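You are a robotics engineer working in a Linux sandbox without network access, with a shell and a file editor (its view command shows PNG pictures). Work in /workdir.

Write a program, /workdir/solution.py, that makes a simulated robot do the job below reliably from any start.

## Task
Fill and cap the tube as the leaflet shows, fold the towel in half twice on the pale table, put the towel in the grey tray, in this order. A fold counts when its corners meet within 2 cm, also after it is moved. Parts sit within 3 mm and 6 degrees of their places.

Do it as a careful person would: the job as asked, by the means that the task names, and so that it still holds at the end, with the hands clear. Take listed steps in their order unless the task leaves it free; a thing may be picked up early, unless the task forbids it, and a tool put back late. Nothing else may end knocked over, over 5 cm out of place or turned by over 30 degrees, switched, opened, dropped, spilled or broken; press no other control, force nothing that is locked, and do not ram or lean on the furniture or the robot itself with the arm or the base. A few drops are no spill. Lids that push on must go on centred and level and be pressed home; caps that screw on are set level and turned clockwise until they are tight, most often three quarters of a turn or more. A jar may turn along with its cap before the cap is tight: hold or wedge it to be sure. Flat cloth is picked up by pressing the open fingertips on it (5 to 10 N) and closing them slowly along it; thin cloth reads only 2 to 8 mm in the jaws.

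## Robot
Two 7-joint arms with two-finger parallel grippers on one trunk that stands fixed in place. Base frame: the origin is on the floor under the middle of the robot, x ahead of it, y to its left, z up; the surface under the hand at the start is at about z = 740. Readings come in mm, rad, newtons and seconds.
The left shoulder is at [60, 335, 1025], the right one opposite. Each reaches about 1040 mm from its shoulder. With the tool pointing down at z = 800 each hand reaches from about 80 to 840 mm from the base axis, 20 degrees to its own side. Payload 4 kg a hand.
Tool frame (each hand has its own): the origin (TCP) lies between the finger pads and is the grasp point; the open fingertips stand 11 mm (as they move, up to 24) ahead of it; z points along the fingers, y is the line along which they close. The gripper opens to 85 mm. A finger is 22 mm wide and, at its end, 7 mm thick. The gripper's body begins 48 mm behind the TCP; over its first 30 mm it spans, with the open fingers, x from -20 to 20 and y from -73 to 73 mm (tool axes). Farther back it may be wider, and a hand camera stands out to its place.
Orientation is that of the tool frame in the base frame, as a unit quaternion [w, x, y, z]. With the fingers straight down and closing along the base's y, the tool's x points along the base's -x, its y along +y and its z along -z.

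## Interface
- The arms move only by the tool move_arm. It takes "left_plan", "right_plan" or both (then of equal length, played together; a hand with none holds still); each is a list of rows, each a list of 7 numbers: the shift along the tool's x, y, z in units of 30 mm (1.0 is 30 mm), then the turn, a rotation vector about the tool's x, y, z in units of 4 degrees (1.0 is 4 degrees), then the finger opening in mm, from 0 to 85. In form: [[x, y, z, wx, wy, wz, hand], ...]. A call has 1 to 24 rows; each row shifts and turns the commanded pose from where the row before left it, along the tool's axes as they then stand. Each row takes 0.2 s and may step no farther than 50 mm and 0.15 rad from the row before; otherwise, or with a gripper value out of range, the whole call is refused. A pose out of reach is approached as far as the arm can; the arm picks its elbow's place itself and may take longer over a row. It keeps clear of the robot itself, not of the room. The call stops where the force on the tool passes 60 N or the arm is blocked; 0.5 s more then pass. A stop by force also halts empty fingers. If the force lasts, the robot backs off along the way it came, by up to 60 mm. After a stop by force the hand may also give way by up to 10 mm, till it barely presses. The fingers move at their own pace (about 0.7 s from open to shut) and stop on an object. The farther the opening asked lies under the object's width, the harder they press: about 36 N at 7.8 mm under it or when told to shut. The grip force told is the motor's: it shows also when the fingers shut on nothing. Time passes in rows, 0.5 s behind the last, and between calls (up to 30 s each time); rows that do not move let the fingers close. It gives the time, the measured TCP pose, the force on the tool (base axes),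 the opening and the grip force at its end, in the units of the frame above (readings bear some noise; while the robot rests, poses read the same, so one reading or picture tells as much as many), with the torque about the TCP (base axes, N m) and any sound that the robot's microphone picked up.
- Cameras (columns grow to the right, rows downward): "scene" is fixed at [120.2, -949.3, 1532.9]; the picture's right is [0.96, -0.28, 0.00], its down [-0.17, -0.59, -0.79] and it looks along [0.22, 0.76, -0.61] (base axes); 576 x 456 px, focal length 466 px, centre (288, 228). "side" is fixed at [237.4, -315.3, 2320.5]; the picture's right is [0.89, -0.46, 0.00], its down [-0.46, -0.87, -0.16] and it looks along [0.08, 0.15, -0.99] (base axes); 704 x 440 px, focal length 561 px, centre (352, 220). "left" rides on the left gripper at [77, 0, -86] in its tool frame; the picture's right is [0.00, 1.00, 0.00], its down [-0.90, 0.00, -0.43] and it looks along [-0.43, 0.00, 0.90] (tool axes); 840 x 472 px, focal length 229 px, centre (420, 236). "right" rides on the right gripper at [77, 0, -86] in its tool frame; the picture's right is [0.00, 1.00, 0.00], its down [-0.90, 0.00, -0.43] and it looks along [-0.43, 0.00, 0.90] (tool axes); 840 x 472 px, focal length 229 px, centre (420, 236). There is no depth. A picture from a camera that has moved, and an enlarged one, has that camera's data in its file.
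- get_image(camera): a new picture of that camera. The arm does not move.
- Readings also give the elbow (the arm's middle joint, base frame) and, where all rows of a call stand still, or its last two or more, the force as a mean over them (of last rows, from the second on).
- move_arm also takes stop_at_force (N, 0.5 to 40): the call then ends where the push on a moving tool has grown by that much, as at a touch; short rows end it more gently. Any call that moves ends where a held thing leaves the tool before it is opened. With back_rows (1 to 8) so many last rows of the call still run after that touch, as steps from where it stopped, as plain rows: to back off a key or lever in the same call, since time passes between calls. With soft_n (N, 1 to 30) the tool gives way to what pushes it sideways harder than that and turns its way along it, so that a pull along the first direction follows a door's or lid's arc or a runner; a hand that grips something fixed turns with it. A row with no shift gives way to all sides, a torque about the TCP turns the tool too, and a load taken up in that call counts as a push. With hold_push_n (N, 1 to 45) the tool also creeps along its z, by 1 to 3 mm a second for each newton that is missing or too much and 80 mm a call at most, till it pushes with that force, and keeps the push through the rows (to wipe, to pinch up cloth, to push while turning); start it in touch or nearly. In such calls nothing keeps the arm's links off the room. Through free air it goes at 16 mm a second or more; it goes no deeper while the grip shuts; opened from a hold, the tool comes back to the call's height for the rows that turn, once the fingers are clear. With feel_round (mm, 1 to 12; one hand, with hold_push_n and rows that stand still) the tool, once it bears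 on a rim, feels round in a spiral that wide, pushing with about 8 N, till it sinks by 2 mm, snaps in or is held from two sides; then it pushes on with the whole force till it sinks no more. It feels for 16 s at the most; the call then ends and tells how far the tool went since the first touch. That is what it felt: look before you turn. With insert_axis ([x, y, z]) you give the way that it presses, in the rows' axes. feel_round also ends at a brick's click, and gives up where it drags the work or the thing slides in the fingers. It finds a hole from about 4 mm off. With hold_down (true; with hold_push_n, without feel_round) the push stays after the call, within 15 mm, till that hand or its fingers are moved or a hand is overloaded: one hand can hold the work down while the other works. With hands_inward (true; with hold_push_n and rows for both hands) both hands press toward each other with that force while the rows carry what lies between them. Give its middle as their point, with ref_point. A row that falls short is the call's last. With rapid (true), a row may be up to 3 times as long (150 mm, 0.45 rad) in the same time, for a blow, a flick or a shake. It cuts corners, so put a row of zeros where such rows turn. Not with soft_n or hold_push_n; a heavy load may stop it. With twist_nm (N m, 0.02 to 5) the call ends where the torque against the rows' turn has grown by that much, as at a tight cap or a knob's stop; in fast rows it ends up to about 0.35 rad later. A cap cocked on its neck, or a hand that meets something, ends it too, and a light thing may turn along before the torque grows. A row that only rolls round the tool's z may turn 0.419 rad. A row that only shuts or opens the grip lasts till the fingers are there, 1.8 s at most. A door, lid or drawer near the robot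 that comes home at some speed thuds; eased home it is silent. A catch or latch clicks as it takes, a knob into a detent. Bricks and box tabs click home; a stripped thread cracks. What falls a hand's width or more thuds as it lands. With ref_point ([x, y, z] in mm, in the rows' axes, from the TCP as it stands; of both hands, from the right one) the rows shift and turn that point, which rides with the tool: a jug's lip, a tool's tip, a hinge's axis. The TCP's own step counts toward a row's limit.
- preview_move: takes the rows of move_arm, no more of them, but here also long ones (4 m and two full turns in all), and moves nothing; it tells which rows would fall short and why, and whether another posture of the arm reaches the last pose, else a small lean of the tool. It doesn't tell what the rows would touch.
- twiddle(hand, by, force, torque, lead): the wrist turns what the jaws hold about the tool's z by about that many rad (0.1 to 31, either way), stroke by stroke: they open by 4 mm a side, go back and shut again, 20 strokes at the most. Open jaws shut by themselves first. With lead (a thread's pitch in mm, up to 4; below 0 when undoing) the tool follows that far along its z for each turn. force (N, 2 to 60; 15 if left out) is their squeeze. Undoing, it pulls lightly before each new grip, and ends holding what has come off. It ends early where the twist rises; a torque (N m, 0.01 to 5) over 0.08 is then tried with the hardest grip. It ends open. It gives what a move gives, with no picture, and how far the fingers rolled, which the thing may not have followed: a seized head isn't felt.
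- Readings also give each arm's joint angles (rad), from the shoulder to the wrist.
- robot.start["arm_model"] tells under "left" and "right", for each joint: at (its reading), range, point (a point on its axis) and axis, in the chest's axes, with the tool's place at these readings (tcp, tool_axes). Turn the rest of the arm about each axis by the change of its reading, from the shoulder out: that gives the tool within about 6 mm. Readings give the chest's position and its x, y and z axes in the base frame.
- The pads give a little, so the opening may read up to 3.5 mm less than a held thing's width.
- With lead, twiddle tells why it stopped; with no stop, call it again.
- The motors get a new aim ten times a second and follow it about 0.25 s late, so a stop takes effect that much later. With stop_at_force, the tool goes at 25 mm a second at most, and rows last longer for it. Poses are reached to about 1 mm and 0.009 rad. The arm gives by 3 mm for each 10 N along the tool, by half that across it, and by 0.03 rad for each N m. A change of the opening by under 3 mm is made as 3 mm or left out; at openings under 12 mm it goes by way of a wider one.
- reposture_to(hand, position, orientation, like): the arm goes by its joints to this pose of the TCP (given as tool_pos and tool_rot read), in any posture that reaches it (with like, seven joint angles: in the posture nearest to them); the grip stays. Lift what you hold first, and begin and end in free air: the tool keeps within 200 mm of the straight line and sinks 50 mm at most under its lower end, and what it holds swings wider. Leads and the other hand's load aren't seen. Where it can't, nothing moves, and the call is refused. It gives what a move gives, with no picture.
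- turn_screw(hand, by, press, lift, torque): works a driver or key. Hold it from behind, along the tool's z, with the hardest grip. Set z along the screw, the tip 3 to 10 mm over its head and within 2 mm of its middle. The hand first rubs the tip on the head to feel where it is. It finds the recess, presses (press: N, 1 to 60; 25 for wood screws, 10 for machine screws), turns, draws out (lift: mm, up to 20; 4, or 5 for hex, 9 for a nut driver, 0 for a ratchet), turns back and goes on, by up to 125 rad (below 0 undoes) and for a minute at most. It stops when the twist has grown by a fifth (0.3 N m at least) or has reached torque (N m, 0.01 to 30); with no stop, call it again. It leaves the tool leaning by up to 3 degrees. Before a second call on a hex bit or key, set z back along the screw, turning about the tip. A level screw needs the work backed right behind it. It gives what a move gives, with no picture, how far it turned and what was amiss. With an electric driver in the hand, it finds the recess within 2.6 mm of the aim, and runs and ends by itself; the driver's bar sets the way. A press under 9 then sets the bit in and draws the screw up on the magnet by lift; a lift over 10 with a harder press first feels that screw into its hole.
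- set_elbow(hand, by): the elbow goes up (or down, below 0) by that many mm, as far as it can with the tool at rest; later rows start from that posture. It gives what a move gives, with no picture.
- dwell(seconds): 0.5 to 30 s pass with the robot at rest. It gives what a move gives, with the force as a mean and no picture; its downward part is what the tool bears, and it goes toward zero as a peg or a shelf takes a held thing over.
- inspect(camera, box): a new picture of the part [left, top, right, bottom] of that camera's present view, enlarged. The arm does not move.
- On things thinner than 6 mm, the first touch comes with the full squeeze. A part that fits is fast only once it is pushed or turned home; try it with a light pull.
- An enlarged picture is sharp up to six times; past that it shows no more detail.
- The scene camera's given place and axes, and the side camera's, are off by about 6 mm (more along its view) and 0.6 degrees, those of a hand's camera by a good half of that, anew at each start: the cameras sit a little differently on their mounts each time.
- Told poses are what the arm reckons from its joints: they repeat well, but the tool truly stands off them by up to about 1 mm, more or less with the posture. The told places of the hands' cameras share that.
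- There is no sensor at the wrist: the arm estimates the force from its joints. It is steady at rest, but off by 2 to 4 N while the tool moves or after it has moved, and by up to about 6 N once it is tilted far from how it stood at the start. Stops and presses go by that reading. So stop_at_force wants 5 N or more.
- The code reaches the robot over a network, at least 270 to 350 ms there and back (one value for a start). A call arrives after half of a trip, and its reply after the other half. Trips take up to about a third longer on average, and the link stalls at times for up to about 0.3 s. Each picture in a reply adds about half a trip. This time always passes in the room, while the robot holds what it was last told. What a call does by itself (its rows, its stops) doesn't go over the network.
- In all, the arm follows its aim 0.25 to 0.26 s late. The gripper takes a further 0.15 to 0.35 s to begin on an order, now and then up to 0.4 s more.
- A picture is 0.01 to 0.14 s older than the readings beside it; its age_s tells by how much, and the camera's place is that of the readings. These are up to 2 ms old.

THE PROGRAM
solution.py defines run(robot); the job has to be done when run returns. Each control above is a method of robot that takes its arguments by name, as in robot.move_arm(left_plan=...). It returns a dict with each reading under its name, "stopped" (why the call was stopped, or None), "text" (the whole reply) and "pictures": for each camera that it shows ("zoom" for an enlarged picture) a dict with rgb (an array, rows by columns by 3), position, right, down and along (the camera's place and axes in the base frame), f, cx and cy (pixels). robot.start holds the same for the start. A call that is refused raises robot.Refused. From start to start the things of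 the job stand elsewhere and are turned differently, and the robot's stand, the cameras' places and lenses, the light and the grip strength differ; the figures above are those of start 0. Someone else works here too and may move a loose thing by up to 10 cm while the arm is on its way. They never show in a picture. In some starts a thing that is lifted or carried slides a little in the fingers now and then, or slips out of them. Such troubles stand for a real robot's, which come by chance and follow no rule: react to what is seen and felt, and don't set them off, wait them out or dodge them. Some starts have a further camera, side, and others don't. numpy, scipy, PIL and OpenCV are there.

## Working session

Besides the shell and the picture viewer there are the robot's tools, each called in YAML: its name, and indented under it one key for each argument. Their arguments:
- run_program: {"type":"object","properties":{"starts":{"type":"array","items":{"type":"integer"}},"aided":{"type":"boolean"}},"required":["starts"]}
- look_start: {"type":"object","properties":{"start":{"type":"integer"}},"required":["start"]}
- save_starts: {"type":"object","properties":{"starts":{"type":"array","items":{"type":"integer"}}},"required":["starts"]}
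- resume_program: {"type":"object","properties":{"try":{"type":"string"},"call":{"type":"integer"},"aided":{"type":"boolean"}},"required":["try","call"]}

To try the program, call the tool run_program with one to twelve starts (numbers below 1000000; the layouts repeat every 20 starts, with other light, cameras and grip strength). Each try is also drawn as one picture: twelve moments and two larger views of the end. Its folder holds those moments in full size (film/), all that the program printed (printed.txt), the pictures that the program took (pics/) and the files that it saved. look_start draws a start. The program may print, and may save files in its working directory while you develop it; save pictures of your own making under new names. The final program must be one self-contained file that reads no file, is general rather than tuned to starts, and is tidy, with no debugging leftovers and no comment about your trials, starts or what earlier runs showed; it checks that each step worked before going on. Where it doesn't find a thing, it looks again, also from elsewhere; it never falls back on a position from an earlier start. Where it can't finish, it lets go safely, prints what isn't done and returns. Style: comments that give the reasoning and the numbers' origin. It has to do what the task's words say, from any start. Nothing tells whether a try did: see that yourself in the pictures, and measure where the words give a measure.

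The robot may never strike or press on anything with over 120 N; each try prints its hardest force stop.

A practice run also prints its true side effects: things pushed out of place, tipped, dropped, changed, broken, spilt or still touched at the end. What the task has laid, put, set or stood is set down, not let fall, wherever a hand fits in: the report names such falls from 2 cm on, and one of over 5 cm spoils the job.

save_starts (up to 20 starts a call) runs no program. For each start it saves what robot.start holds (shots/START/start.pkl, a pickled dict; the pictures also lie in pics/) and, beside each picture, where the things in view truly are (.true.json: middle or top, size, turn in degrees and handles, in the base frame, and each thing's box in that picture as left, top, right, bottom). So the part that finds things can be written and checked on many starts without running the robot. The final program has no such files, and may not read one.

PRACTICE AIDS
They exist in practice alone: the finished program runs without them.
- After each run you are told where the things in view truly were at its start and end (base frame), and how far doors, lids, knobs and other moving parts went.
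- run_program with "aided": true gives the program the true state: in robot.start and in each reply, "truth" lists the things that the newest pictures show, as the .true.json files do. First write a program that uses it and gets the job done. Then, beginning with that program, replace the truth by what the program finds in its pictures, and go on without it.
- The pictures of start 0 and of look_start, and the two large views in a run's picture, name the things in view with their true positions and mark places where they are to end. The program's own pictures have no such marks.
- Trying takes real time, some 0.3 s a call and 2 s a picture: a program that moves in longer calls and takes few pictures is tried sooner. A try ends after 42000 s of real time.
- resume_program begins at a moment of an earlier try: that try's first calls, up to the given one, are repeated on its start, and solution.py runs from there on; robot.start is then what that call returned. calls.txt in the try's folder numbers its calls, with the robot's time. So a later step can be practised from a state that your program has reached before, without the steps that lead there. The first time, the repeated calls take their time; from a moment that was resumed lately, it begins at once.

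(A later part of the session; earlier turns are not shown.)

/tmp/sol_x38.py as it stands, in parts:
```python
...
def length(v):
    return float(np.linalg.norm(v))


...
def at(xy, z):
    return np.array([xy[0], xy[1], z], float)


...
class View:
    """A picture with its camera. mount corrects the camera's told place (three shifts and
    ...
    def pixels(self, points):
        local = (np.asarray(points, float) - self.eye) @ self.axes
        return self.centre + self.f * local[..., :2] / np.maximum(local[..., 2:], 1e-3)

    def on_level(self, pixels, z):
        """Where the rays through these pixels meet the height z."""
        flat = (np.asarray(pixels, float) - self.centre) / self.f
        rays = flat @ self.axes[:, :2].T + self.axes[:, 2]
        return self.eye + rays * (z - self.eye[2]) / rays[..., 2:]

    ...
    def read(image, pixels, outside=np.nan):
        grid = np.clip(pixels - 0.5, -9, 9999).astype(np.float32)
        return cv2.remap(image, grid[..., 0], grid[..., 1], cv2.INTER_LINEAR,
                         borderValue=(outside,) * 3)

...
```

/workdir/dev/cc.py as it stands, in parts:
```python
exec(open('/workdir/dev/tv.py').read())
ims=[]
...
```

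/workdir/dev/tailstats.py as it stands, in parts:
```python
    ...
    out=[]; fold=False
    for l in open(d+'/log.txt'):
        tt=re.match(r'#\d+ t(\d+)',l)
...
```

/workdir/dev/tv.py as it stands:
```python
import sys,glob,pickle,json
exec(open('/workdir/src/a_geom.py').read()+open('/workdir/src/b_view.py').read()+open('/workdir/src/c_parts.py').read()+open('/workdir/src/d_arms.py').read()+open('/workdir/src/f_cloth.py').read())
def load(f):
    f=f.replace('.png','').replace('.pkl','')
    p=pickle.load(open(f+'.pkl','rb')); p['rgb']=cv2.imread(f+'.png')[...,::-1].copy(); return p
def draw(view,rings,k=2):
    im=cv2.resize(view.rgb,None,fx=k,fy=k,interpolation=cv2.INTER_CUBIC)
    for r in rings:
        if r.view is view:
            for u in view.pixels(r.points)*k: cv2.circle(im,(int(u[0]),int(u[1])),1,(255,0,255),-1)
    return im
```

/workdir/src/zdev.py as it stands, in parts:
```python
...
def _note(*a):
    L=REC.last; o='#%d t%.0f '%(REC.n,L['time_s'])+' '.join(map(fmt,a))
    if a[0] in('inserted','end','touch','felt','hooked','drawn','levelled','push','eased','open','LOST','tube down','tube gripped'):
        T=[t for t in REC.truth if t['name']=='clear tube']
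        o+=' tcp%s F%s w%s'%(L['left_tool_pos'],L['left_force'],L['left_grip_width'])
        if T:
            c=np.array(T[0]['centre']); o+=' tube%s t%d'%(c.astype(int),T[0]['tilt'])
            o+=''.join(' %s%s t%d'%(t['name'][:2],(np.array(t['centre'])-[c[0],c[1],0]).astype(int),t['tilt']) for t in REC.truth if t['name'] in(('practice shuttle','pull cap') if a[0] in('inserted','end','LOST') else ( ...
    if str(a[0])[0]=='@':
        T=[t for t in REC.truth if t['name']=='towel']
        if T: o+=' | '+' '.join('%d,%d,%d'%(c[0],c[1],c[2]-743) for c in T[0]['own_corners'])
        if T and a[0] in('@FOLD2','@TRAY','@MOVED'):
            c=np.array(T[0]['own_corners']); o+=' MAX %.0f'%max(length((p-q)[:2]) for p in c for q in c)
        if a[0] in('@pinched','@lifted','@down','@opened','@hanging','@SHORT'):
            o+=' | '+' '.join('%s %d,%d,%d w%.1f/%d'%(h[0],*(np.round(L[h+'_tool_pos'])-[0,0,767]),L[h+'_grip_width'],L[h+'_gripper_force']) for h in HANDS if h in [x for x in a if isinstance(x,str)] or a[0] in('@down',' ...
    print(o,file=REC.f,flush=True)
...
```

```bash
cd /workdir; cat > /tmp/z.py <<'E'
exec(open('/workdir/dev/tv.py').read())
fs="61/152 72/138 75/134 80/152 71/237 65/153 77/212 73/176 78/168".split()
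rows=[]
for f in fs:
    s,n=f.split('/'); p=load(f'/workdir/runs/042_start{s}/{n}_rightz'); v=View(p)
    C=np.array([t for t in p['truth'] if t['name']=='towel'][0]['own_corners'],float)
    c=C[:,:2].mean(0); k=4
    x,y=np.meshgrid(c[0]+np.arange(-25,55,1/k),c[1]+np.arange(-55,25,1/k),indexing='ij')
    px=v.pixels(np.stack([x,y,np.full(x.shape,760)],-1))
    L=v.read(np.log(cv2.GaussianBlur(v.rgb.astype(np.float32),(0,0),1.0)+8),px,0)
    rgb=v.read(v.rgb,px,0)
    from scipy.ndimage import gaussian_filter as gf
    g=0
    for sg,ax in (((1.5,10),0),((10,1.5),1)):
        d=np.stack([gf(L[...,i],sg,order=(1,0) if ax==0 else (0,1)) for i in range(3)],-1)
        g=np.maximum(g,np.linalg.norm(d,axis=-1))
    G=np.uint8(np.clip(g*k*1500,0,255))[...,None].repeat(3,-1)
    rgb=np.ascontiguousarray(rgb)
    for q in C:
        u=v.on_level(v.pixels(q),760)[:2]; u=(u-c-[-25,-55])*k
        cv2.circle(rgb,(int(u[1]),int(u[0])),3,(255,0,255),-1)
    rows.append(np.hstack([rgb,G])); print(s,v.eye[:2]-c,v.eye[2],v.f)
M=np.vstack([np.hstack(rows[i:i+3]) for i in (0,3,6)])
cv2.imwrite('/workdir/view/m1.png',M[...,::-1])
E
python /tmp/z.py
```

```text
61 [-14.9  19.4] 946.3 955.7
72 [-18.2  17.5] 946.0 947.3
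75 [-19.05  16.1 ] 947.1 947.3
80 [-14.3  20.6] 946.2 939.1
71 [-27.85   8.15] 945.2 923.0
65 [-9.25 16.7 ] 946.7 923.0
77 [-15.35  15.5 ] 946.6 947.3
73 [-12.7  17.4] 945.9 939.1
78 [-18.3   12.95] 946.9 964.2
```

View /workdir/view/m1.png

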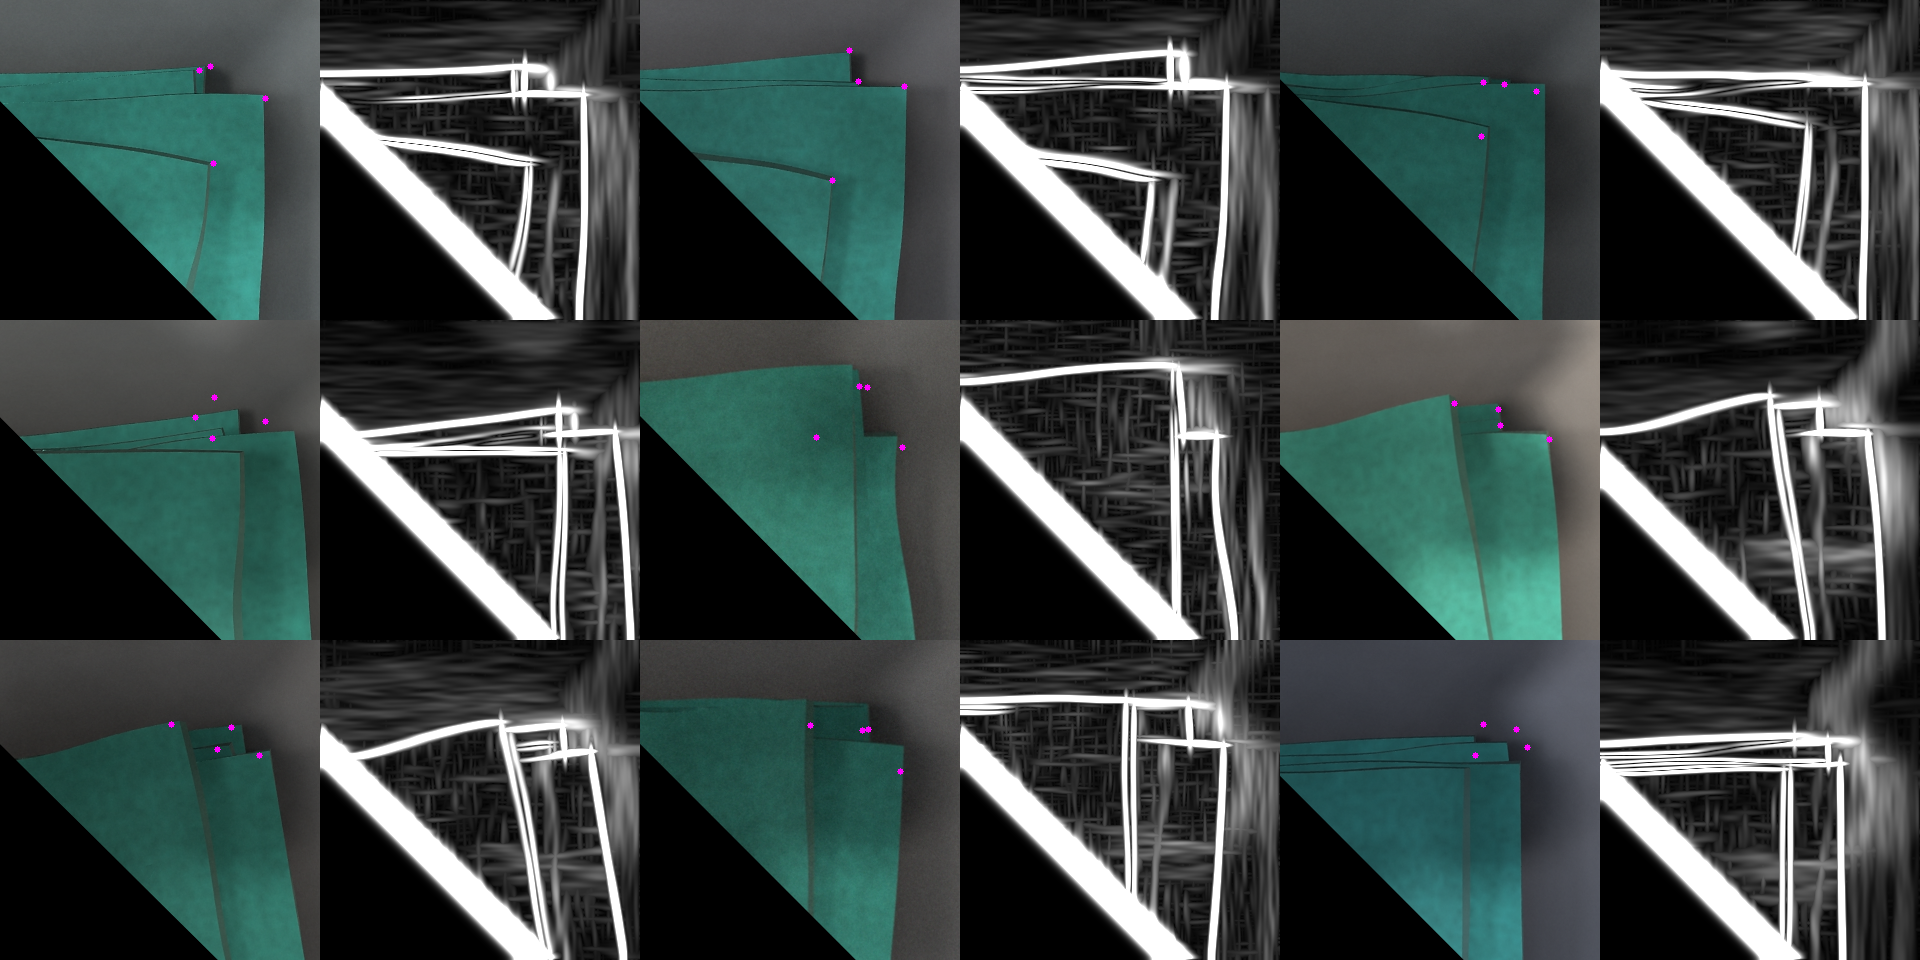

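```bash
cd /workdir; cat > /tmp/z2.py <<'E'
exec(open('/workdir/dev/tv.py').read())
def layer_corners(view, spot, ways, top_z, low_z, dbg=None):
    slope = np.linalg.norm([ndimage.gaussian_gradient_magnitude(c, 1.2) for c in np.moveaxis(view.logs, -1, 0)], axis=0)
    cloth = ndimage.binary_opening(view.teal > 0.2, iterations=2)
    smooth = ndimage.binary_opening(cloth & (slope < K * np.median(slope[cloth])), iterations=IT)
    patches = ndimage.label(smooth)[0]
    top = patches == np.bincount(patches[smooth]).argmax()
    def tip(mask, z, way):
        points = view.on_level(np.argwhere(mask)[:, ::-1] + 0.5, z)[:, :2]
        points = points[np.linalg.norm(points - spot, axis=1) < 60]
        return points[np.argmin(points @ way)]
    a, b = ways
    if dbg is not None: dbg.append((top,smooth,cloth))
    return np.array([tip(top, top_z, a + b) - OUT*(a+b), tip(cloth, low_z, a + b / 3), tip(cloth, low_z, b + a / 3)])
K=float(sys.argv[1]); IT=int(sys.argv[2]); OUT=1.2
rows=[]
fs="61/152 72/138 75/134 80/152 71/237 65/153 77/212 73/176 78/168".split()
items=[(f'/workdir/runs/042_start{f[:2]}/{f[3:]}_rightz','tray') for f in fs]
import re
for d in sorted(glob.glob('/workdir/runs/042_start*')):
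    for l in open(d+'/log.txt'):
        m=re.match(r'#(\d+) t\d+ @FOLD1',l)
        if m: n=int(m.group(1)); items+=[(d+'/%03d_leftz'%(n+2),'left'),(d+'/%03d_rightz'%(n+4),'right')]
for f,kind in items:
    p=load(f); v=View(p)
    C=np.array([t for t in p['truth'] if t['name']=='towel'][0]['own_corners'],float)
    if kind=='left': C=C[np.argsort(-C[:,1])[:2]]
    if kind=='right': C=C[np.argsort(-C[:,1])[2:]]
    c=C[:,:2].mean(0); dbg=[]
    ways=np.array([[1,0],[0,1 if kind=='right' else -1]],float)
    P=layer_corners(v,c,ways,*( (766,753) if kind=='tray' else (749,743)),dbg)
    est=max(length(a-b) for a in P for b in P); tru=max(length((a-b)[:2]) for a in C for b in C)
    print(f[-16:],kind,'est %.1f true %.1f'%(est,tru),'eye',(v.eye-at(c,743)).round(),'f',v.f, v.rgb.shape)
    im=v.rgb.copy(); top,smooth,cloth=dbg[0]; im[top]=im[top]//2+np.uint8([100,60,0]); im[cloth&~smooth]=0
    for q,z in zip(P,(766,753,753) if kind=='tray' else (749,743,743)):
        u=v.pixels(at(q,z)); cv2.circle(im,(int(u[0]),int(u[1])),5,(255,0,255),-1)
    u=v.pixels(at(c,750)).astype(int); im=cv2.getRectSubPix(im,(400,400),(float(u[0]),float(u[1]))); im=cv2.resize(im,(240,240),interpolation=cv2.INTER_AREA)
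    cv2.putText(im,'%s %.0f/%.0f'%(f.split('start')[1][:2],est,tru),(3,15),0,0.5,(255,255,0),1); rows.append(im)
while len(rows)%8: rows.append(rows[0]*0)
cv2.imwrite('/workdir/view/m1.png',np.vstack([np.hstack(rows[i:i+8]) for i in range(0,len(rows),8)])[...,::-1])
E
python /tmp/z2.py 3 4
```

```text
art61/152_rightz tray est 17.3 true 23.2 eye [-15.  19. 203.] f 955.7 (472, 840, 3)
art72/138_rightz tray est 17.7 true 31.1 eye [-18.  18. 203.] f 947.3 (472, 840, 3)
art75/134_rightz tray est 2.3 true 16.4 eye [-19.  16. 204.] f 947.3 (472, 840, 3)
art80/152_rightz tray est 16.2 true 18.0 eye [-14.  21. 203.] f 939.1 (472, 840, 3)
art71/237_rightz tray est 22.9 true 23.1 eye [-28.   8. 202.] f 923.0 (472, 840, 3)
art65/153_rightz tray est 25.2 true 24.7 eye [ -9.  17. 204.] f 923.0 (472, 840, 3)
art77/212_rightz tray est 22.7 true 22.5 eye [-15.  16. 204.] f 947.3 (472, 840, 3)
art73/176_rightz tray est 26.0 true 24.2 eye [-13.  17. 203.] f 939.1 (472, 840, 3)
art78/168_rightz tray est 12.8 true 13.0 eye [-18.  13. 204.] f 964.2 (472, 840, 3)
tart61/102_leftz left est 1.7 true 4.5 eye [  7. -92. 205.] f 1113.3 (472, 840, 3)
art61/104_rightz right est 15.6 true 14.0 eye [  6. -55. 203.] f 1048.5 (472, 840, 3)
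tart63/133_leftz left est 3.4 true 6.3 eye [  3. -92. 204.] f 1136.8 (472, 840, 3)
art63/135_rightz right est 2.6 true 28.6 eye [  4. -66. 204.] f 1069.2 (472, 840, 3)
tart63/210_leftz left est 6.1 true 7.6 eye [  3. -93. 205.] f 1136.8 (472, 840, 3)
art63/212_rightz right est 18.4 true 19.2 eye [ -2. -57. 203.] f 1048.5 (472, 840, 3)
tart65/102_leftz left est 10.6 true 6.1 eye [ -0. -92. 204.] f 1136.8 (472, 840, 3)
art65/104_rightz right est 9.0 true 8.5 eye [ -1. -52. 203.] f 1009.3 (472, 840, 3)
tart67/109_leftz left est 10.4 true 13.6 eye [  2. -83. 204.] f 1079.9 (472, 840, 3)
art67/111_rightz right est 22.4 true 22.5 eye [ -7. -56. 204.] f 1038.4 (472, 840, 3)
tart71/188_leftz left est 17.8 true 11.7 eye [ -7. -88. 204.] f 1124.9 (472, 840, 3)
art71/190_rightz right est 23.4 true 22.4 eye [  5. -63. 204.] f 1028.5 (472, 840, 3)
tart72/087_leftz left est 8.1 true 4.1 eye [  7. -93. 204.] f 1079.9 (472, 840, 3)
art72/089_rightz right est 12.3 true 12.0 eye [  6. -57. 203.] f 1048.5 (472, 840, 3)
tart72/239_leftz left est 2.8 true 7.1 eye [  6. -90. 203.] f 1090.8 (472, 840, 3)
art72/241_rightz right est 18.7 true 16.2 eye [  4. -57. 203.] f 1038.4 (472, 840, 3)
tart73/128_leftz left est 7.1 true 6.4 eye [ -7. -92. 204.] f 1161.2 (472, 840, 3)
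art73/130_rightz right est 10.7 true 10.0 eye [  1. -50. 204.] f 1038.4 (472, 840, 3)
tart75/084_leftz left est 2.6 true 6.1 eye [  5. -94. 204.] f 1161.2 (472, 840, 3)
art75/086_rightz right est 12.7 true 11.0 eye [  6. -55. 203.] f 1048.5 (472, 840, 3)
tart77/163_leftz left est 3.4 true 11.7 eye [ -3. -92. 204.] f 1148.8 (472, 840, 3)
art77/165_rightz right est 15.9 true 15.0 eye [  2. -55. 203.] f 1038.4 (472, 840, 3)
tart78/119_leftz left est 5.3 true 5.1 eye [ -6. -88. 205.] f 1102.0 (472, 840, 3)
art78/121_rightz right est 14.6 true 15.1 eye [  2. -57. 203.] f 1058.7 (472, 840, 3)
tart80/104_leftz left est 5.8 true 7.8 eye [  3. -97. 204.] f 1148.8 (472, 840, 3)
art80/106_rightz right est 14.2 true 12.0 eye [ -2. -52. 203.] f 1038.4 (472, 840, 3)
```

View /workdir/view/m1.png

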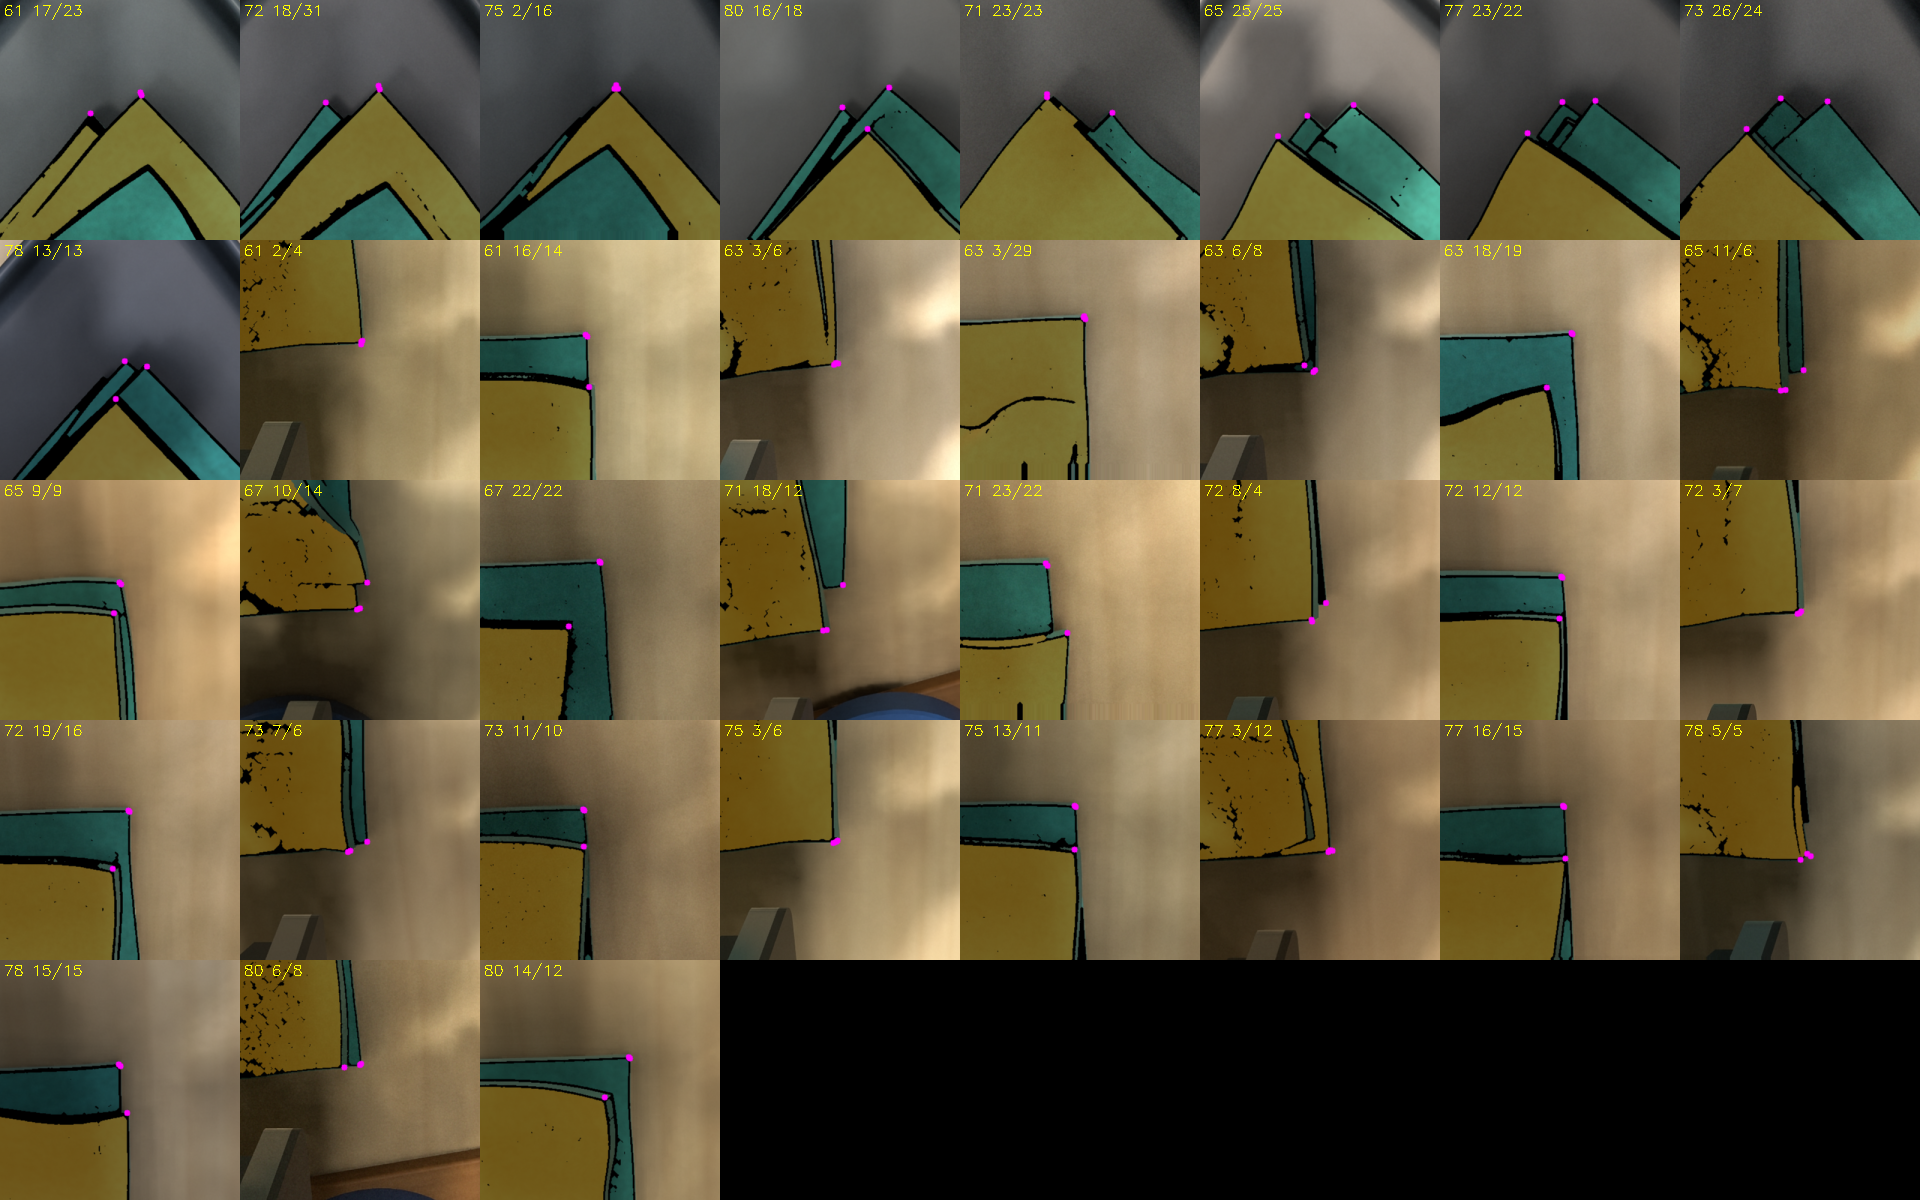

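```bash
cd /workdir; for s in 73 67 77 71; do echo == $s; sed -n '1,/@FOLD1/p' runs/042_start$s/log.txt | tac | sed -n '1,/@heap/p' | tac | grep -E "@corner|@pinched" | cut -c1-200; done; sed -n 1,260p src/e_tube.py
```

```text
== 73
#97 t245 @corner left <317,104 a91 r299/183 C> | 593,124,0 318,102,3 476,-218,0 636,-303,0
#98 t245 @corner right <589,122 a93 r197/290 C> | 593,124,0 318,102,3 476,-218,0 636,-303,0
#102 t260 @pinched left right | 593,112,-1 321,91,0 470,-213,0 632,-307,0 | l 335,91,1 w2.9/26 r 575,110,1 w4.3/29
#108 t267 @corner left <324,130 a93 r186/172 C> | 591,112,30 323,129,4 467,-210,0 632,-302,1
#111 t275 @pinched left | 591,112,30 326,117,0 457,-198,0 618,-299,0 | l 341,117,1 w4.3/30
== 67
#75 t180 @corner left <293,71 a90 r521/171 C> | 292,70,0 567,57,0 449,-275,0 264,-365,0
#76 t180 @corner right <563,58 a91 r293/303 C> | 292,70,0 567,57,0 449,-275,0 264,-365,0
#81 t197 @pinched left right | 293,56,2 559,43,12 455,-269,0 267,-364,0 | l 309,56,0 w3.6/22 r 548,44,2 w2.7/22
#87 t204 @corner right <556,74 a93 r331/156 C> | 292,58,34 561,74,2 455,-269,0 267,-364,0
#92 t222 @pinched right | 292,58,34 552,59,20 462,-260,0 272,-354,0 | r 543,59,2 w3.1/23
== 77
#112 t287 @corner left <304,62 a90 r367/187 C> | 578,89,5 302,62,2 461,-270,0 604,-356,29
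#113 t287 @corner right <576,89 a91 r264/412 C> | 578,89,5 302,62,2 461,-270,0 604,-356,29
#117 t304 @pinched left right | 578,77,9 307,47,5 461,-270,0 609,-338,35 | l 322,49,1 w3.0/33 r 562,75,0 w4.1/39
#123 t311 @corner left <309,80 a90 r321/178 C> | 577,78,39 308,81,7 461,-270,0 610,-334,36
#127 t326 @pinched left | 577,78,39 318,67,21 456,-273,0 604,-322,32 | l 327,67,1 w3.0/36
#133 t334 @corner left <310,105 a91 r218/174 C> | 577,78,39 310,106,6 454,-274,0 604,-322,32
#137 t349 @pinched left | 577,78,39 328,91,26 435,-277,0 594,-311,9 | l 328,91,2 w3.0/39
#143 t356 @corner left <314,130 a88 r265/172 C> | 577,78,39 315,131,7 429,-277,1 592,-305,4
#146 t366 @pinched left | 577,78,39 330,114,18 401,-276,2 580,-298,11 | l 329,114,4 w3.3/40
== 71
#166 t417 @corner left <287,2 a91 r371/182 C> | 395,-295,-1 523,-308,39 562,26,0 286,3,0
#167 t417 @corner right <560,26 a91 r195/338 C> | 395,-295,-1 523,-308,39 562,26,0 286,3,0
#171 t433 @pinched left right | 394,-284,0 529,-289,32 560,12,1 299,-11,-2 | l 306,-11,2 w3.1/43 r 545,11,2 w3.1/42

# ---------------------------------------------------------------- filling and capping the tube

CAMERA = np.array([77.0, 0, -86])  # in the tool's axes
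NEST = 26.5  # how much higher each shuttle sits than the one under it
FLOOR = 3.5  # the thickness of the tube's floor


class TubeJob:
    """The left hand's part of the work."""

    def __init__(self, arms):
        self.arms, self.board, self.tube = arms, None, None
        self.shuttles, self.cap = [], None  # as last seen standing or lying about
        self.count = 0  # of the shuttles in the tube
        self.height_known = False

    # -- looking

    def hover(self, spot, z, yaw, lean=(0, 0)):
        """Takes the camera over a spot, with the TCP at height z, and looks."""
        pose = Pose(at(spot, z), yaw, lean)
        pose = pose.but(by=-(pose.axes @ CAMERA)[:2])
        while strain("left", pose) > 0.5 and pose.p[0] < 450:
            pose = pose.but(by=(10, 0))
        here = self.arms.pose("left")
        self.arms.go("left", [here.but(z=max(here.p[2], min(z, 985))), pose])
        self.arms.raise_elbow("left")
        return self.arms.look("left")

    def lookouts(self):
        """Places over and around the board to look from, each with the wrist's yaw."""
        return [(self.board.centre + np.array(offset) @ self.board.axes, yaw) for offset, yaw in
                (((-10, 0), 10), ((60, -70), 100), ((100, -20), 190), ((150, 90), 200), ((0, 110), 240), ((30, -160), 120))]

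    def survey(self):
        """Looks with the wrist turned three ways, which also shows how the camera sits."""
        self.board = find_board(self.arms.look("left")) or find_board(self.hover((400, 230), 1120, 10))
        if self.board is None:
            raise Failed("the board with the tube was not found")
        views = [self.hover(spot, 1020, yaw) for spot, yaw in self.lookouts()[:3]]
        shuttles = [(view, shuttle.fitted([view], 0.1)) for view in views for shuttle in find_shuttles(view)]
        self.arms.mount["left"] = camera_mount([(view, np.array([s.foot, s.top])) for view, s in shuttles if s.seen > 0.6])
        note('mount', self.arms.mount["left"])
        self.board = next(filter(None, map(find_board, views[::-1])), self.board)
        self.tube = find_tube(views)[0]
        self.locate_tube(190)
        views[2].remount(self.arms.mount["left"])
        self.shuttles, self.cap = self.standing(views[2]), find_cap(views[2])

    def standing(self, view):
        found = [s.fitted([view]) for s in find_shuttles(view) if length((s.foot - self.tube.foot)[:2]) > 55]
        return [s for s in found if s.shares[0] > 0.3 and s.tilt < 30]

    def loose_shuttles(self, view):
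        """From afar a standing shuttle may pass for a fallen one, so those are asked for last."""
        return self.standing(view) or find_fallen(view, [self.tube], self.board)

    def measure_shuttle(self, view, expected):
        """The shuttle at or near the expected one, from close by; None if there is none."""
        def off(shuttle):
            return length((shuttle.foot + shuttle.top - expected.foot - expected.top)[:2]) / 2

        standing = self.standing(view)
        for guess in sorted((s for s in standing if off(s) < 130), key=off):
            if off(guess) > 40 and expected.tilt > 45:
                break
            shuttle = guess.fitted([self.arms.enlarge("left", view, [guess.foot, guess.top], 45)], 1.5)
            note('shuttle', shuttle)
            if shuttle.seen > 0.5:
                return shuttle
            standing.remove(guess)
        fallen = [s for s in find_fallen(view, standing + [self.tube], self.board) if off(s) < 130]
        note('fallen', *fallen)
        return min(fallen, key=off, default=None)

    def look_for(self, find):
        """Goes from one lookout to the next till find(view) gives something."""
        lookouts = self.lookouts()
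        for spot, yaw in lookouts[2:] + lookouts[1::-1]:
            found = find(self.hover(spot, 1020, yaw))
            if found:
                return found
        return None

    def measure_tube(self, view, guess):
        """Measures the tube near a guess and counts what is in it. False unless the rim shows."""
        close = self.arms.enlarge("left", view, [guess.top, guess.foot], 55)
        tube = guess.fitted([close]) if guess.tilt > 5 else guess
        if tube.tilt < 5:
            # Upright, it stands on the board as long as its middle is over it.
            ground = BOARD if self.board.distance(tube.top) < 0 else TABLE
            tube = Tube(at(tube.top, ground)).fitted([close], 1.5 if self.height_known else 8, 0.01)
            if not self.height_known and tube.shares[0] > 0.6:
                # The rim's size tells the camera's height, which turning the wrist hardly shows.
                self.arms.mount["left"][:3] += (ground - tube.foot[2]) * UP @ close.axes
                self.height_known = True
                note('dz', ground - tube.foot[2])
            tube.foot[2] = ground
        note('tube', tube)
        if tube.shares[0] < 0.45:
            return False
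        self.tube = tube
        # The top shuttle looks a tenth larger with each one under it.
        tops = [Shuttle(self.seat(n), tube.axis).fitted([close], 1.5, 3).shares for n in range(4)]
        scores = [1.7] + [2 * skirt + cork for skirt, cork in tops]
        self.count = int(np.argmax(scores))
        note('count', self.count, np.array(scores))
        return True

    def seat(self, under):
        """Where the foot of a shuttle sits in the tube, with so many under it."""
        return self.tube.foot + (FLOOR + NEST * under) * self.tube.axis

    def locate_tube(self, yaw, lean=(0, 0), z=1000):
        """Measures the tube from right above, where its rim shows best. If it is not where it
        was, goes where the picture suggests, then round about."""
        last = self.tube.top[:2]
        for spot in [last] + [last + 80 * toward(a) for a in (180, 90, 270, 0)]:
            view = self.hover(spot, z, yaw, lean)
            if spot is last and self.measure_tube(view, self.tube):
                return
            guess, score = find_tube([view])
            note('search', guess, score)
            if score > 0.62:
                view = self.hover(guess.top, z, yaw, lean)
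                guess, score = find_tube([view])
                if score > 0.62 and self.measure_tube(view, guess):
                    return
        raise Failed("the tube was not found")

    # -- taking

    def clearance(self, pose, taking):
        """Between the hand and the parts, each taken for a cylinder, but for the one at `taking`."""
        def from_part(part):
            points = pose.to_base(HAND_SHAPE) - part.foot
            along = points @ part.axis
            beside = np.linalg.norm(points - along[:, None] * part.axis, axis=1) - part.RADIUS
            return np.max([beside, along - part.HEIGHT - (0 if part is self.tube else 15), -along], axis=0).min()

        parts = [self.tube] + [p for p in self.shuttles + [self.cap] if p and length(p.top - taking) > 35]
        return min(map(from_part, parts))

    def easiest(self, poses):
        """The best of these poses to take something by, and its cost."""
        def cost(pose):
            return (strain("left", pose) + strain("left", pose.but(by=(0, 0, 100))) + length(pose.lean) / 15
                    + max(0, 15 - self.clearance(pose, pose.p)) / 2 + abs(pose.yaw - 150) / 60)

        return min(poses, key=cost)

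    def from_above(self, point, axis, yaws, leans):
        """The hand leans only about its closing line, so that the pads stay flat on the thing
        and do not twist it."""
        return self.easiest([Pose.of(point, swing(UP, axis) @ Pose(point, yaw).axes @ turn([0, lean, 0]), yaw)
                             for yaw in yaws for lean in leans])

    def over(self, grasp, opening, lowest=0):
        """Brings the open hand 75 mm above a grasp, by way of the height that clears the tube."""
        self.arms.opening["left"] = opening
        here = self.arms.pose("left")
        high = self.tube.top[2] + 50
        if length((here.p - grasp.p)[:2]) > 25 or abs(here.yaw - grasp.yaw) > 10:
            self.arms.go("left", [here.but(z=max(high, here.p[2])), grasp.but(z=high)])
            self.arms.raise_elbow("left")
        self.arms.go("left", grasp.but(z=max(grasp.p[2] + 75, lowest)))
        return self.arms.look("left")

    def across_cork(self, shuttle, yaw, lean=0):
        """The grasp of a fallen shuttle, the fingers leaning toward its skirt. Their tips pass
        the middle of the cork by 7 mm, or as far as the ground lets them."""
        pose = Pose(shuttle.top - 2 * shuttle.axis, yaw, -lean * unit(shuttle.axis[:2]))
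        past = min(8, (Shuttle.TOP_RADIUS - 1.5 - 11 * np.sin(np.radians(lean))) / np.cos(np.radians(lean)))
        return pose.but(by=(past - finger_reach(25)) * pose.axes[:, 2])

    def shuttle_grasp(self, shuttle, yaws):
        if shuttle.tilt < 45:
            # With the TCP about level with the cork's crown, the pads lie on its straight side.
            # The last shuttle is held higher, so that the hand can bring it down to its seat.
            point = shuttle.top + (14 if self.count == 3 else 10) * shuttle.axis
            return self.from_above(point, shuttle.axis, yaws, np.arange(-25, 26, 5))
        yaw = heading(shuttle.axis) % 180
        return self.easiest([self.across_cork(shuttle, y) for y in (yaw, yaw + 180) if 5 < y < 300 and min(abs(y - np.array(yaws))) < 45])

    def approach(self, shuttle):
        """Looks at a shuttle from above its grasp till it is found where it was expected.
        Returns the shuttle and the grasp, or None twice."""
        for _ in range(4):
            grasp = self.shuttle_grasp(shuttle, np.arange(15, 271, 15))
            expected, shuttle = shuttle, self.measure_shuttle(self.over(grasp, 55, 890), shuttle)
            if shuttle is None:
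                break
            if length(shuttle.top - expected.top) < 15 and angle_between(shuttle.axis, expected.axis) < 20:
                return shuttle, self.shuttle_grasp(shuttle, [grasp.yaw])
        return None, None

    def take_cork(self, shuttle, grasp):
        """Returns the shuttle in the tool's axes; raises Dropped if it isn't between the pads."""
        note('grasp', grasp.p, grasp.yaw, grasp.lean, self.clearance(grasp, shuttle.top), strain('left', grasp))
        self.arms.opening["left"] = 55 if shuttle.tilt < 45 else 45
        self.arms.go("left", grasp.but(by=(0, 0, 35)), 25)
        self.arms.move({"left": grasp}, 10, stop_at_force=10)
        if self.arms.pose("left").p[2] < grasp.p[2] + 4:
            self.arms.fingers(["left"], [17])
        if not 20.5 < self.arms.width("left") < 29:
            raise Dropped()
        grasp = self.arms.pose("left")
        return HeldShuttle(grasp.to_tool(shuttle.foot), shuttle.axis @ grasp.axes)

    def set_down(self, pose, opening):
        """Lowers what is held to a pose, or till it touches, lets go and rises."""
        self.arms.go("left", pose.but(by=(0, 0, 15)), 25)
        self.arms.move({"left": pose}, 4, stop_at_force=6)
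        self.arms.fingers(["left"], [opening])
        self.arms.go("left", self.arms.pose("left").but(by=(0, 0, 70)), 20)

    def righting(self, foot, way):
        """For a shuttle that lies with its skirt toward the heading `way`: the grasp, and the
        pose that stands it on foot. The hand has to swing by the 105 degrees that the shuttle
        lies from upright. Turning the wrist round in between keeps it on the robot's right of
        the shuttle both times, away from the wall."""
        lying = Shuttle(at(foot[:2] + 35 * toward(way), foot[2] + 30.6), at(-69.3 * toward(way), -18))
        grasp = self.across_cork(lying, way + 180, 40)
        stand = Pose(foot, way, 65 * toward(way))
        return lying, grasp, stand.but(by=-stand.axes @ grasp.to_tool(lying.foot))

    def stand_shuttle(self, shuttle, grasp):
        """Lays a fallen shuttle where there is room for a leaning hand, and stands it up there."""
        if self.clearance(grasp, shuttle.top) < 5 and length((shuttle.top - self.tube.foot)[:2]) < 160:
            self.move_tube(self.free_spot(self.tube.foot, Tube.RADIUS, shuttle))
            return

        def room(place):
            lying, *poses = self.righting(*place)
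            crowd = [length((p.foot - place[0])[:2]) - 110 for p in self.shuttles + [self.cap, self.tube] if p]
            return min(30, *crowd, *(self.clearance(pose, shuttle.top) - 20 * strain("left", pose) for pose in poses)) - abs(place[1] - 80) / 10

        spots = [at(self.board.centre + np.array([a, b]) @ self.board.axes, BOARD) for a in range(-90, 91, 20) for b in (-40, 0, 40)]
        foot, way = max(((spot, way) for spot in spots for way in (50, 65, 80, 95, 110)), key=room)
        lying = self.righting(foot, way)[0]
        note('righting', foot, way, room((foot, way)))
        held = self.take_cork(shuttle, grasp)
        down = self.across_cork(lying, way if held.foot[0] < 0 else way + 180)
        high = self.tube.top[2] + 70
        self.arms.go("left", [grasp.but(z=high), down.but(z=high)], 35)
        self.set_down(down.but(by=(0, 0, 2)), 45)
        shuttle = self.measure_shuttle(self.over(self.across_cork(lying, way + 180), 55, 890), lying)
        if shuttle is None or angle_between(shuttle.axis, lying.axis) > 25 or length(shuttle.top - lying.top) > 25:
            return
        grasp = self.across_cork(shuttle, heading(shuttle.axis) % 360, 40)
        self.arms.go("left", grasp.but(z=890))
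        held = self.take_cork(shuttle, grasp)
        stand = self.righting(foot, way)[2]
        self.arms.go("left", [grasp.but(z=890), grasp.but(z=high, lean=(0, 0)), stand.but(z=high + 40, lean=(0, 0)), stand.but(z=high)], 35)
        self.set_down(self.placing(held, foot + 2 * UP), 45)
        note('stood')
        self.arms.go("left", [stand.but(z=high), stand.but(z=high + 40, lean=(0, 0))])

    def in_hand(self, held, least=0):
```

```bash
cd /workdir; sed -n 260,500p src/e_tube.py; cat dev/x36.py
```

```text
    def in_hand(self, held, least=0):
        """Measures a held part anew, as things may slide in the fingers; a change under `least`
        is taken for an error. Returns the part and the enlarged picture."""
        pose, view = self.arms.pose("left"), self.arms.look("left")
        part = type(held)(pose.to_base(held.foot), pose.axes @ held.axis)
        close = self.arms.enlarge("left", view, [part.foot, part.top], 55)
        tries = (type(held)(part.foot - slid * UP, part.axis).fitted([close]) for slid in (0, 8))
        part = max(tries, key=lambda p: p.shares.sum())
        note('inhand', part)
        if self.arms.width("left") < self.arms.opening["left"] + 3:
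            raise Dropped()
        if part.shares[0] > 0.3 and length(pose.to_tool(part.foot) - held.foot) > least:
            held = type(held)(pose.to_tool(part.foot), part.axis @ pose.axes)
        return held, close

    def placing(self, held, foot, axis=UP):
        """The pose, nearest to the present one, that has the held part's foot and axis there."""
        here = self.arms.pose("left")
        axes = swing(here.axes @ held.axis, axis) @ here.axes
        return Pose.of(foot - axes @ held.foot, axes, here.yaw)

    def carry_to_tube(self, held, gap):
        """Carries a part to `gap` above the rim. Returns it as it is then held."""
        here = self.arms.pose("left")
        upright = self.placing(held, at(here.to_base(held.foot), self.tube.top[2] + 35))
        # The way bends away from the shoulder once the part is above the shuttles.
        out = upright.but(p=[max(upright.p[0], min(380, self.tube.top[0] - 130))])
        self.arms.go("left", [here.but(by=(0, 0, 20)), upright.but(z=max(upright.p[2] - 90, here.p[2] + 20)), out], 35)
        for _ in range(3):
            self.locate_tube(upright.yaw, upright.lean, upright.p[2])
            held = self.in_hand(held)[0]
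            self.arms.settle("left", self.placing(held, self.tube.top + 25 * self.tube.axis, self.tube.axis))
            self.arms.settle("left", self.placing(held, self.tube.top + gap * self.tube.axis, self.tube.axis))
            # Part and rim side by side in one picture share the camera's errors. The rim
            # behind the cap's edge pulls that 3 mm aside.
            held, close = self.in_hand(held, 5 if isinstance(held, Cap) else 0)
            tube = self.tube.fitted([close], 1, 0.01)
            note('rim', tube)
            if tube.shares[0] > 0.2:
                self.tube = tube if tube.shares[0] > 0.6 else self.tube
                return held
        raise Failed("the tube was not found under the hand")

    def insert_shuttle(self, held):
        """Lowers the shuttle on the tube's axis till it sits on the others, or as deep as the
        hand fits: its knuckles meet the rim when the TCP is 13 mm under it."""
        axis = self.tube.axis
        pose = self.placing(held, self.seat(self.count), axis)
        pose = pose.but(by=axis * max(0, (self.tube.top - pose.p) @ axis - 10))
        self.arms.go("left", pose.but(by=axis * ((self.arms.pose("left").p - pose.p) @ axis)))
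        self.arms.go("left", pose.but(by=12 * axis), 20)
        self.arms.settle("left", pose)
        note('release', pose.p, self.arms.pose("left").p)
        self.arms.fingers(["left"], [32])
        if self.arms.width("left") < 30.5 or length((pose.p - self.tube.top)[:2]) > 5:
            # Off the axis, the open fingers may wedge in the mouth and take the tube along.
            pose = pose.but(p=self.tube.top[:2], by=3 * UP)
            self.arms.go("left", pose, 4)
        self.arms.go("left", pose.but(by=60 * axis), 25)

    def fill(self):
        for _ in range(12):
            if not self.shuttles:
                self.locate_tube(np.clip(self.arms.yaw["left"], 100, 200))
                if self.count == 4:
                    return
                self.shuttles = self.look_for(self.loose_shuttles)
                if not self.shuttles:
                    break
            # The standing ones go first, which makes room for the fallen.
            shuttle = min(self.shuttles, key=lambda s: (s.tilt > 45, length(s.foot - self.tube.foot)))
            self.shuttles.remove(shuttle)
            try:
                shuttle, grasp = self.approach(shuttle)
                if shuttle and shuttle.tilt < 45:
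                    held = self.take_cork(shuttle, grasp)
                    self.insert_shuttle(self.carry_to_tube(held, 6))
                    self.count += 1
                    note('inserted', self.count)
                    continue
                if shuttle:
                    self.stand_shuttle(shuttle, grasp)
            except Dropped:
                note('LOST', self.arms.now['stopped'])
                self.withdraw()
            self.shuttles = []
        raise Failed("not all four shuttles are in the tube")

    def withdraw(self, opening=55):
        self.arms.fingers(["left"], [opening])
        here = self.arms.pose("left")
        self.arms.go("left", [here.but(z=max(here.p[2], 1000)), here.but(z=max(here.p[2], 1000), lean=(0, 0))])

    def free_spot(self, near, radius, shunned=None):
        """The nearest place where a round thing stands level and clear of the other parts."""
        spots = near[:2] + np.mgrid[-200:201:4, -200:201:4].reshape(2, -1).T
        edge = self.board.distance(spots)
        cost = np.linalg.norm(spots - near[:2], axis=1) + 200 * (edge > 0) + 3 * np.maximum(0, 420 - spots[:, 0])
        cost[abs(edge) < radius + 6] = np.inf
        for other in self.shuttles + [self.cap, shunned]:
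            if other:
                gap = 75 if other is shunned else 25
                cost += 9 * np.maximum(0, radius + other.RADIUS + gap - np.linalg.norm(spots - (other.foot + other.top)[:2] / 2, axis=1))
        return at(spots[cost.argmin()], BOARD if edge[cost.argmin()] < 0 else TABLE)

    def move_tube(self, spot):
        """Takes the tube by its rim and stands it on a spot."""
        self.arms.opening["left"] = 85
        self.locate_tube(150)
        tube = self.tube
        # The pads close along any lean, so they set the tube straight in the hand.
        yaw = (heading(tube.axis) - 90 - 100) % 180 + 100 if tube.tilt > 5 else 150
        grasp = Pose.of(tube.top - 12 * tube.axis, swing(UP, tube.axis) @ Pose(tube.top, yaw).axes, yaw)
        self.arms.settle("left", grasp.but(by=45 * tube.axis))
        if self.arms.move({"left": grasp}, 10, stop_at_force=6) and self.arms.fingers(["left"], [72]) and self.arms.width("left") > 73:
            note('tube gripped')
            grasp = self.arms.pose("left")
            held = Tube(grasp.to_tool(tube.foot), tube.axis @ grasp.axes)
            lift = 20 if length(spot - tube.foot) < 80 else 95  # a long way leads over the shuttles
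            self.arms.move({"left": [grasp.but(by=(0, 0, lift)), self.placing(held, spot + lift * UP)]}, 15)
            self.tube = Tube(spot)
            self.set_down(self.placing(held, spot - 3 * UP), 85)
        else:
            self.withdraw(85)
        self.locate_tube(yaw)

    def stand_tube(self):
        """A tube that leans off the board's edge could not take the cap's push."""
        for _ in range(3):
            if self.tube.tilt < 5:
                return
            self.move_tube(self.free_spot(self.tube.foot, Tube.RADIUS))
        raise Failed("the tube does not stand upright")

    def take_cap(self):
        """Takes the cap by its handle; returns it in the tool's axes, or None."""
        view = self.hover(self.cap.foot + [40, 0, 0], 980, 150)
        for _ in range(4):
            cap = self.cap = find_cap(view)
            if cap is None:
                return None
            close = self.arms.enlarge("left", view, [cap.foot], 55)
            edge = self.board.distance(cap.foot)
            # It can only lean where it overhangs the board's edge.
            cap = cap.fitted([close], 2) if -5 < edge < Cap.RADIUS else Cap(at(cap.foot, BOARD if edge < 0 else TABLE)).fitted([close], 1, 0.01)
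            bar = cap.bar_heading(close)
            note('cap', cap, bar, edge)
            # The fingertips come to 3 mm above the disc.
            grasp = self.from_above(cap.top + 28 * cap.axis, cap.axis, [y for y in (bar - 180, bar, bar + 180) if 10 < y < 290], [-10, 0, 10])
            if length(self.arms.pose("left").p - grasp.p) < 85:
                break
            view = self.over(grasp, 40)
        else:
            return None
        note('grasp', grasp.p, grasp.yaw, grasp.lean, self.clearance(grasp, grasp.p), strain('left', grasp))
        self.arms.go("left", grasp.but(by=(0, 0, 25)), 20)
        self.arms.move({"left": grasp}, 10, stop_at_force=10)
        self.arms.fingers(["left"], [0])
        grasp = self.arms.pose("left")
        return Cap(grasp.to_tool(cap.foot), cap.axis @ grasp.axes) if 6 < self.arms.width("left") < 14 else None

    def hook_cap(self, held):
        """Set down flat, the cap jams on the rim unless it is true to a millimetre. So one edge
        goes down outside the rim first, is drawn in against it, and the rest swings level."""
        rim = self.tube.top
        level = self.placing(held, rim)
        side = unit(level.axes[:, 1] * [1, 1, 0])
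        hook = rim + Tube.RADIUS * side

        def tilted(angle, out, up):
            tilt = turn(angle * np.cross(UP, side))
            return Pose.of(hook + tilt @ (level.p - hook) + out * side + up * UP, tilt @ level.axes, level.yaw)

        self.arms.settle("left", tilted(7, 4, 5))
        self.arms.go("left", [tilted(7, 4, -3), tilted(7, -1.5, -3.5), tilted(3.5, -1.5, -3.5), tilted(0, -1, -3.5), tilted(0, 0, -4)], 2)
        note('levelled')

    def press_cap(self, held, forces):
        """Pushes harder and harder till the cap clicks; more would only drag the tube about.
        Returns whether it clicked, and how far its edge then was under the rim."""
        for force in forces:
            self.arms.fingers(["left"], [0] * 4, hold_push_n=force)
            sunk = self.tube.top[2] - self.arms.pose("left").to_base(held.foot)[2]
            clicked = "snap" in self.arms.now["text"]
            note('push', force, clicked, sunk)
            if clicked or not -3 < sunk < 18:
                break
        self.arms.fingers(["left"], [0] * 4, hold_push_n=2)
        note('eased')
        return clicked, sunk

    def put_cap_on(self):
        for _ in range(5):
            self.cap = self.cap or self.look_for(find_cap)
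            if self.cap is None:
                break
            try:
                held = self.take_cap()
                if held and self.seat_cap(held):
                    return
            except Dropped:
                pass
            note('LOST', self.arms.now['stopped'])
            self.withdraw()
            self.cap = None
        raise Failed("the cap is not on the tube")

    def seat_cap(self, held):
        for _ in range(3):
            held = self.carry_to_tube(held, 25)
            self.hook_cap(held)
            clicked, sunk = self.press_cap(held, (10, 18, 26))
            if not clicked and -3 < sunk < 18:
                # If it is cocked in the mouth, it levels itself when the fingers let go.
                self.arms.fingers(["left"], [25])
                self.arms.fingers(["left"], [0])
                clicked, sunk = self.press_cap(held, (10, 18, 26, 35, 45))
            if clicked:
                self.arms.fingers(["left"], [30])
                note('open')
                self.arms.go("left", self.arms.pose("left").but(by=(0, 0, 60)), 20)
                return True
            self.arms.go("left", self.placing(held, at(self.arms.pose("left").to_base(held.foot), self.tube.top[2] + 30)), 10)
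        raise Failed("the cap did not click home")

    def run(self):
        self.survey()
        self.stand_tube()
        self.fill()
        self.stand_tube()
        self.put_cap_on()
        self.hover(self.tube.top, 1030, self.arms.yaw['left'])
        note('end')
def job(robot):
    global ROUNDS,ATTEMPTS,YAWS
    LIMIT[0]=720
    ROUNDS=1; ATTEMPTS=2; YAWS=(-250,-205,-70,-160,-290,-115)
    arms=Arms(robot)
    arms.go("right", Pose([400, -400, 1080], -10))
    tj=TubeJob(arms)
    try: tj.run()
    except Failed as e:
        note('TUBEFAIL',e); tj.withdraw()
    TowelJob(arms,tj.board,tj.tube).run()
```

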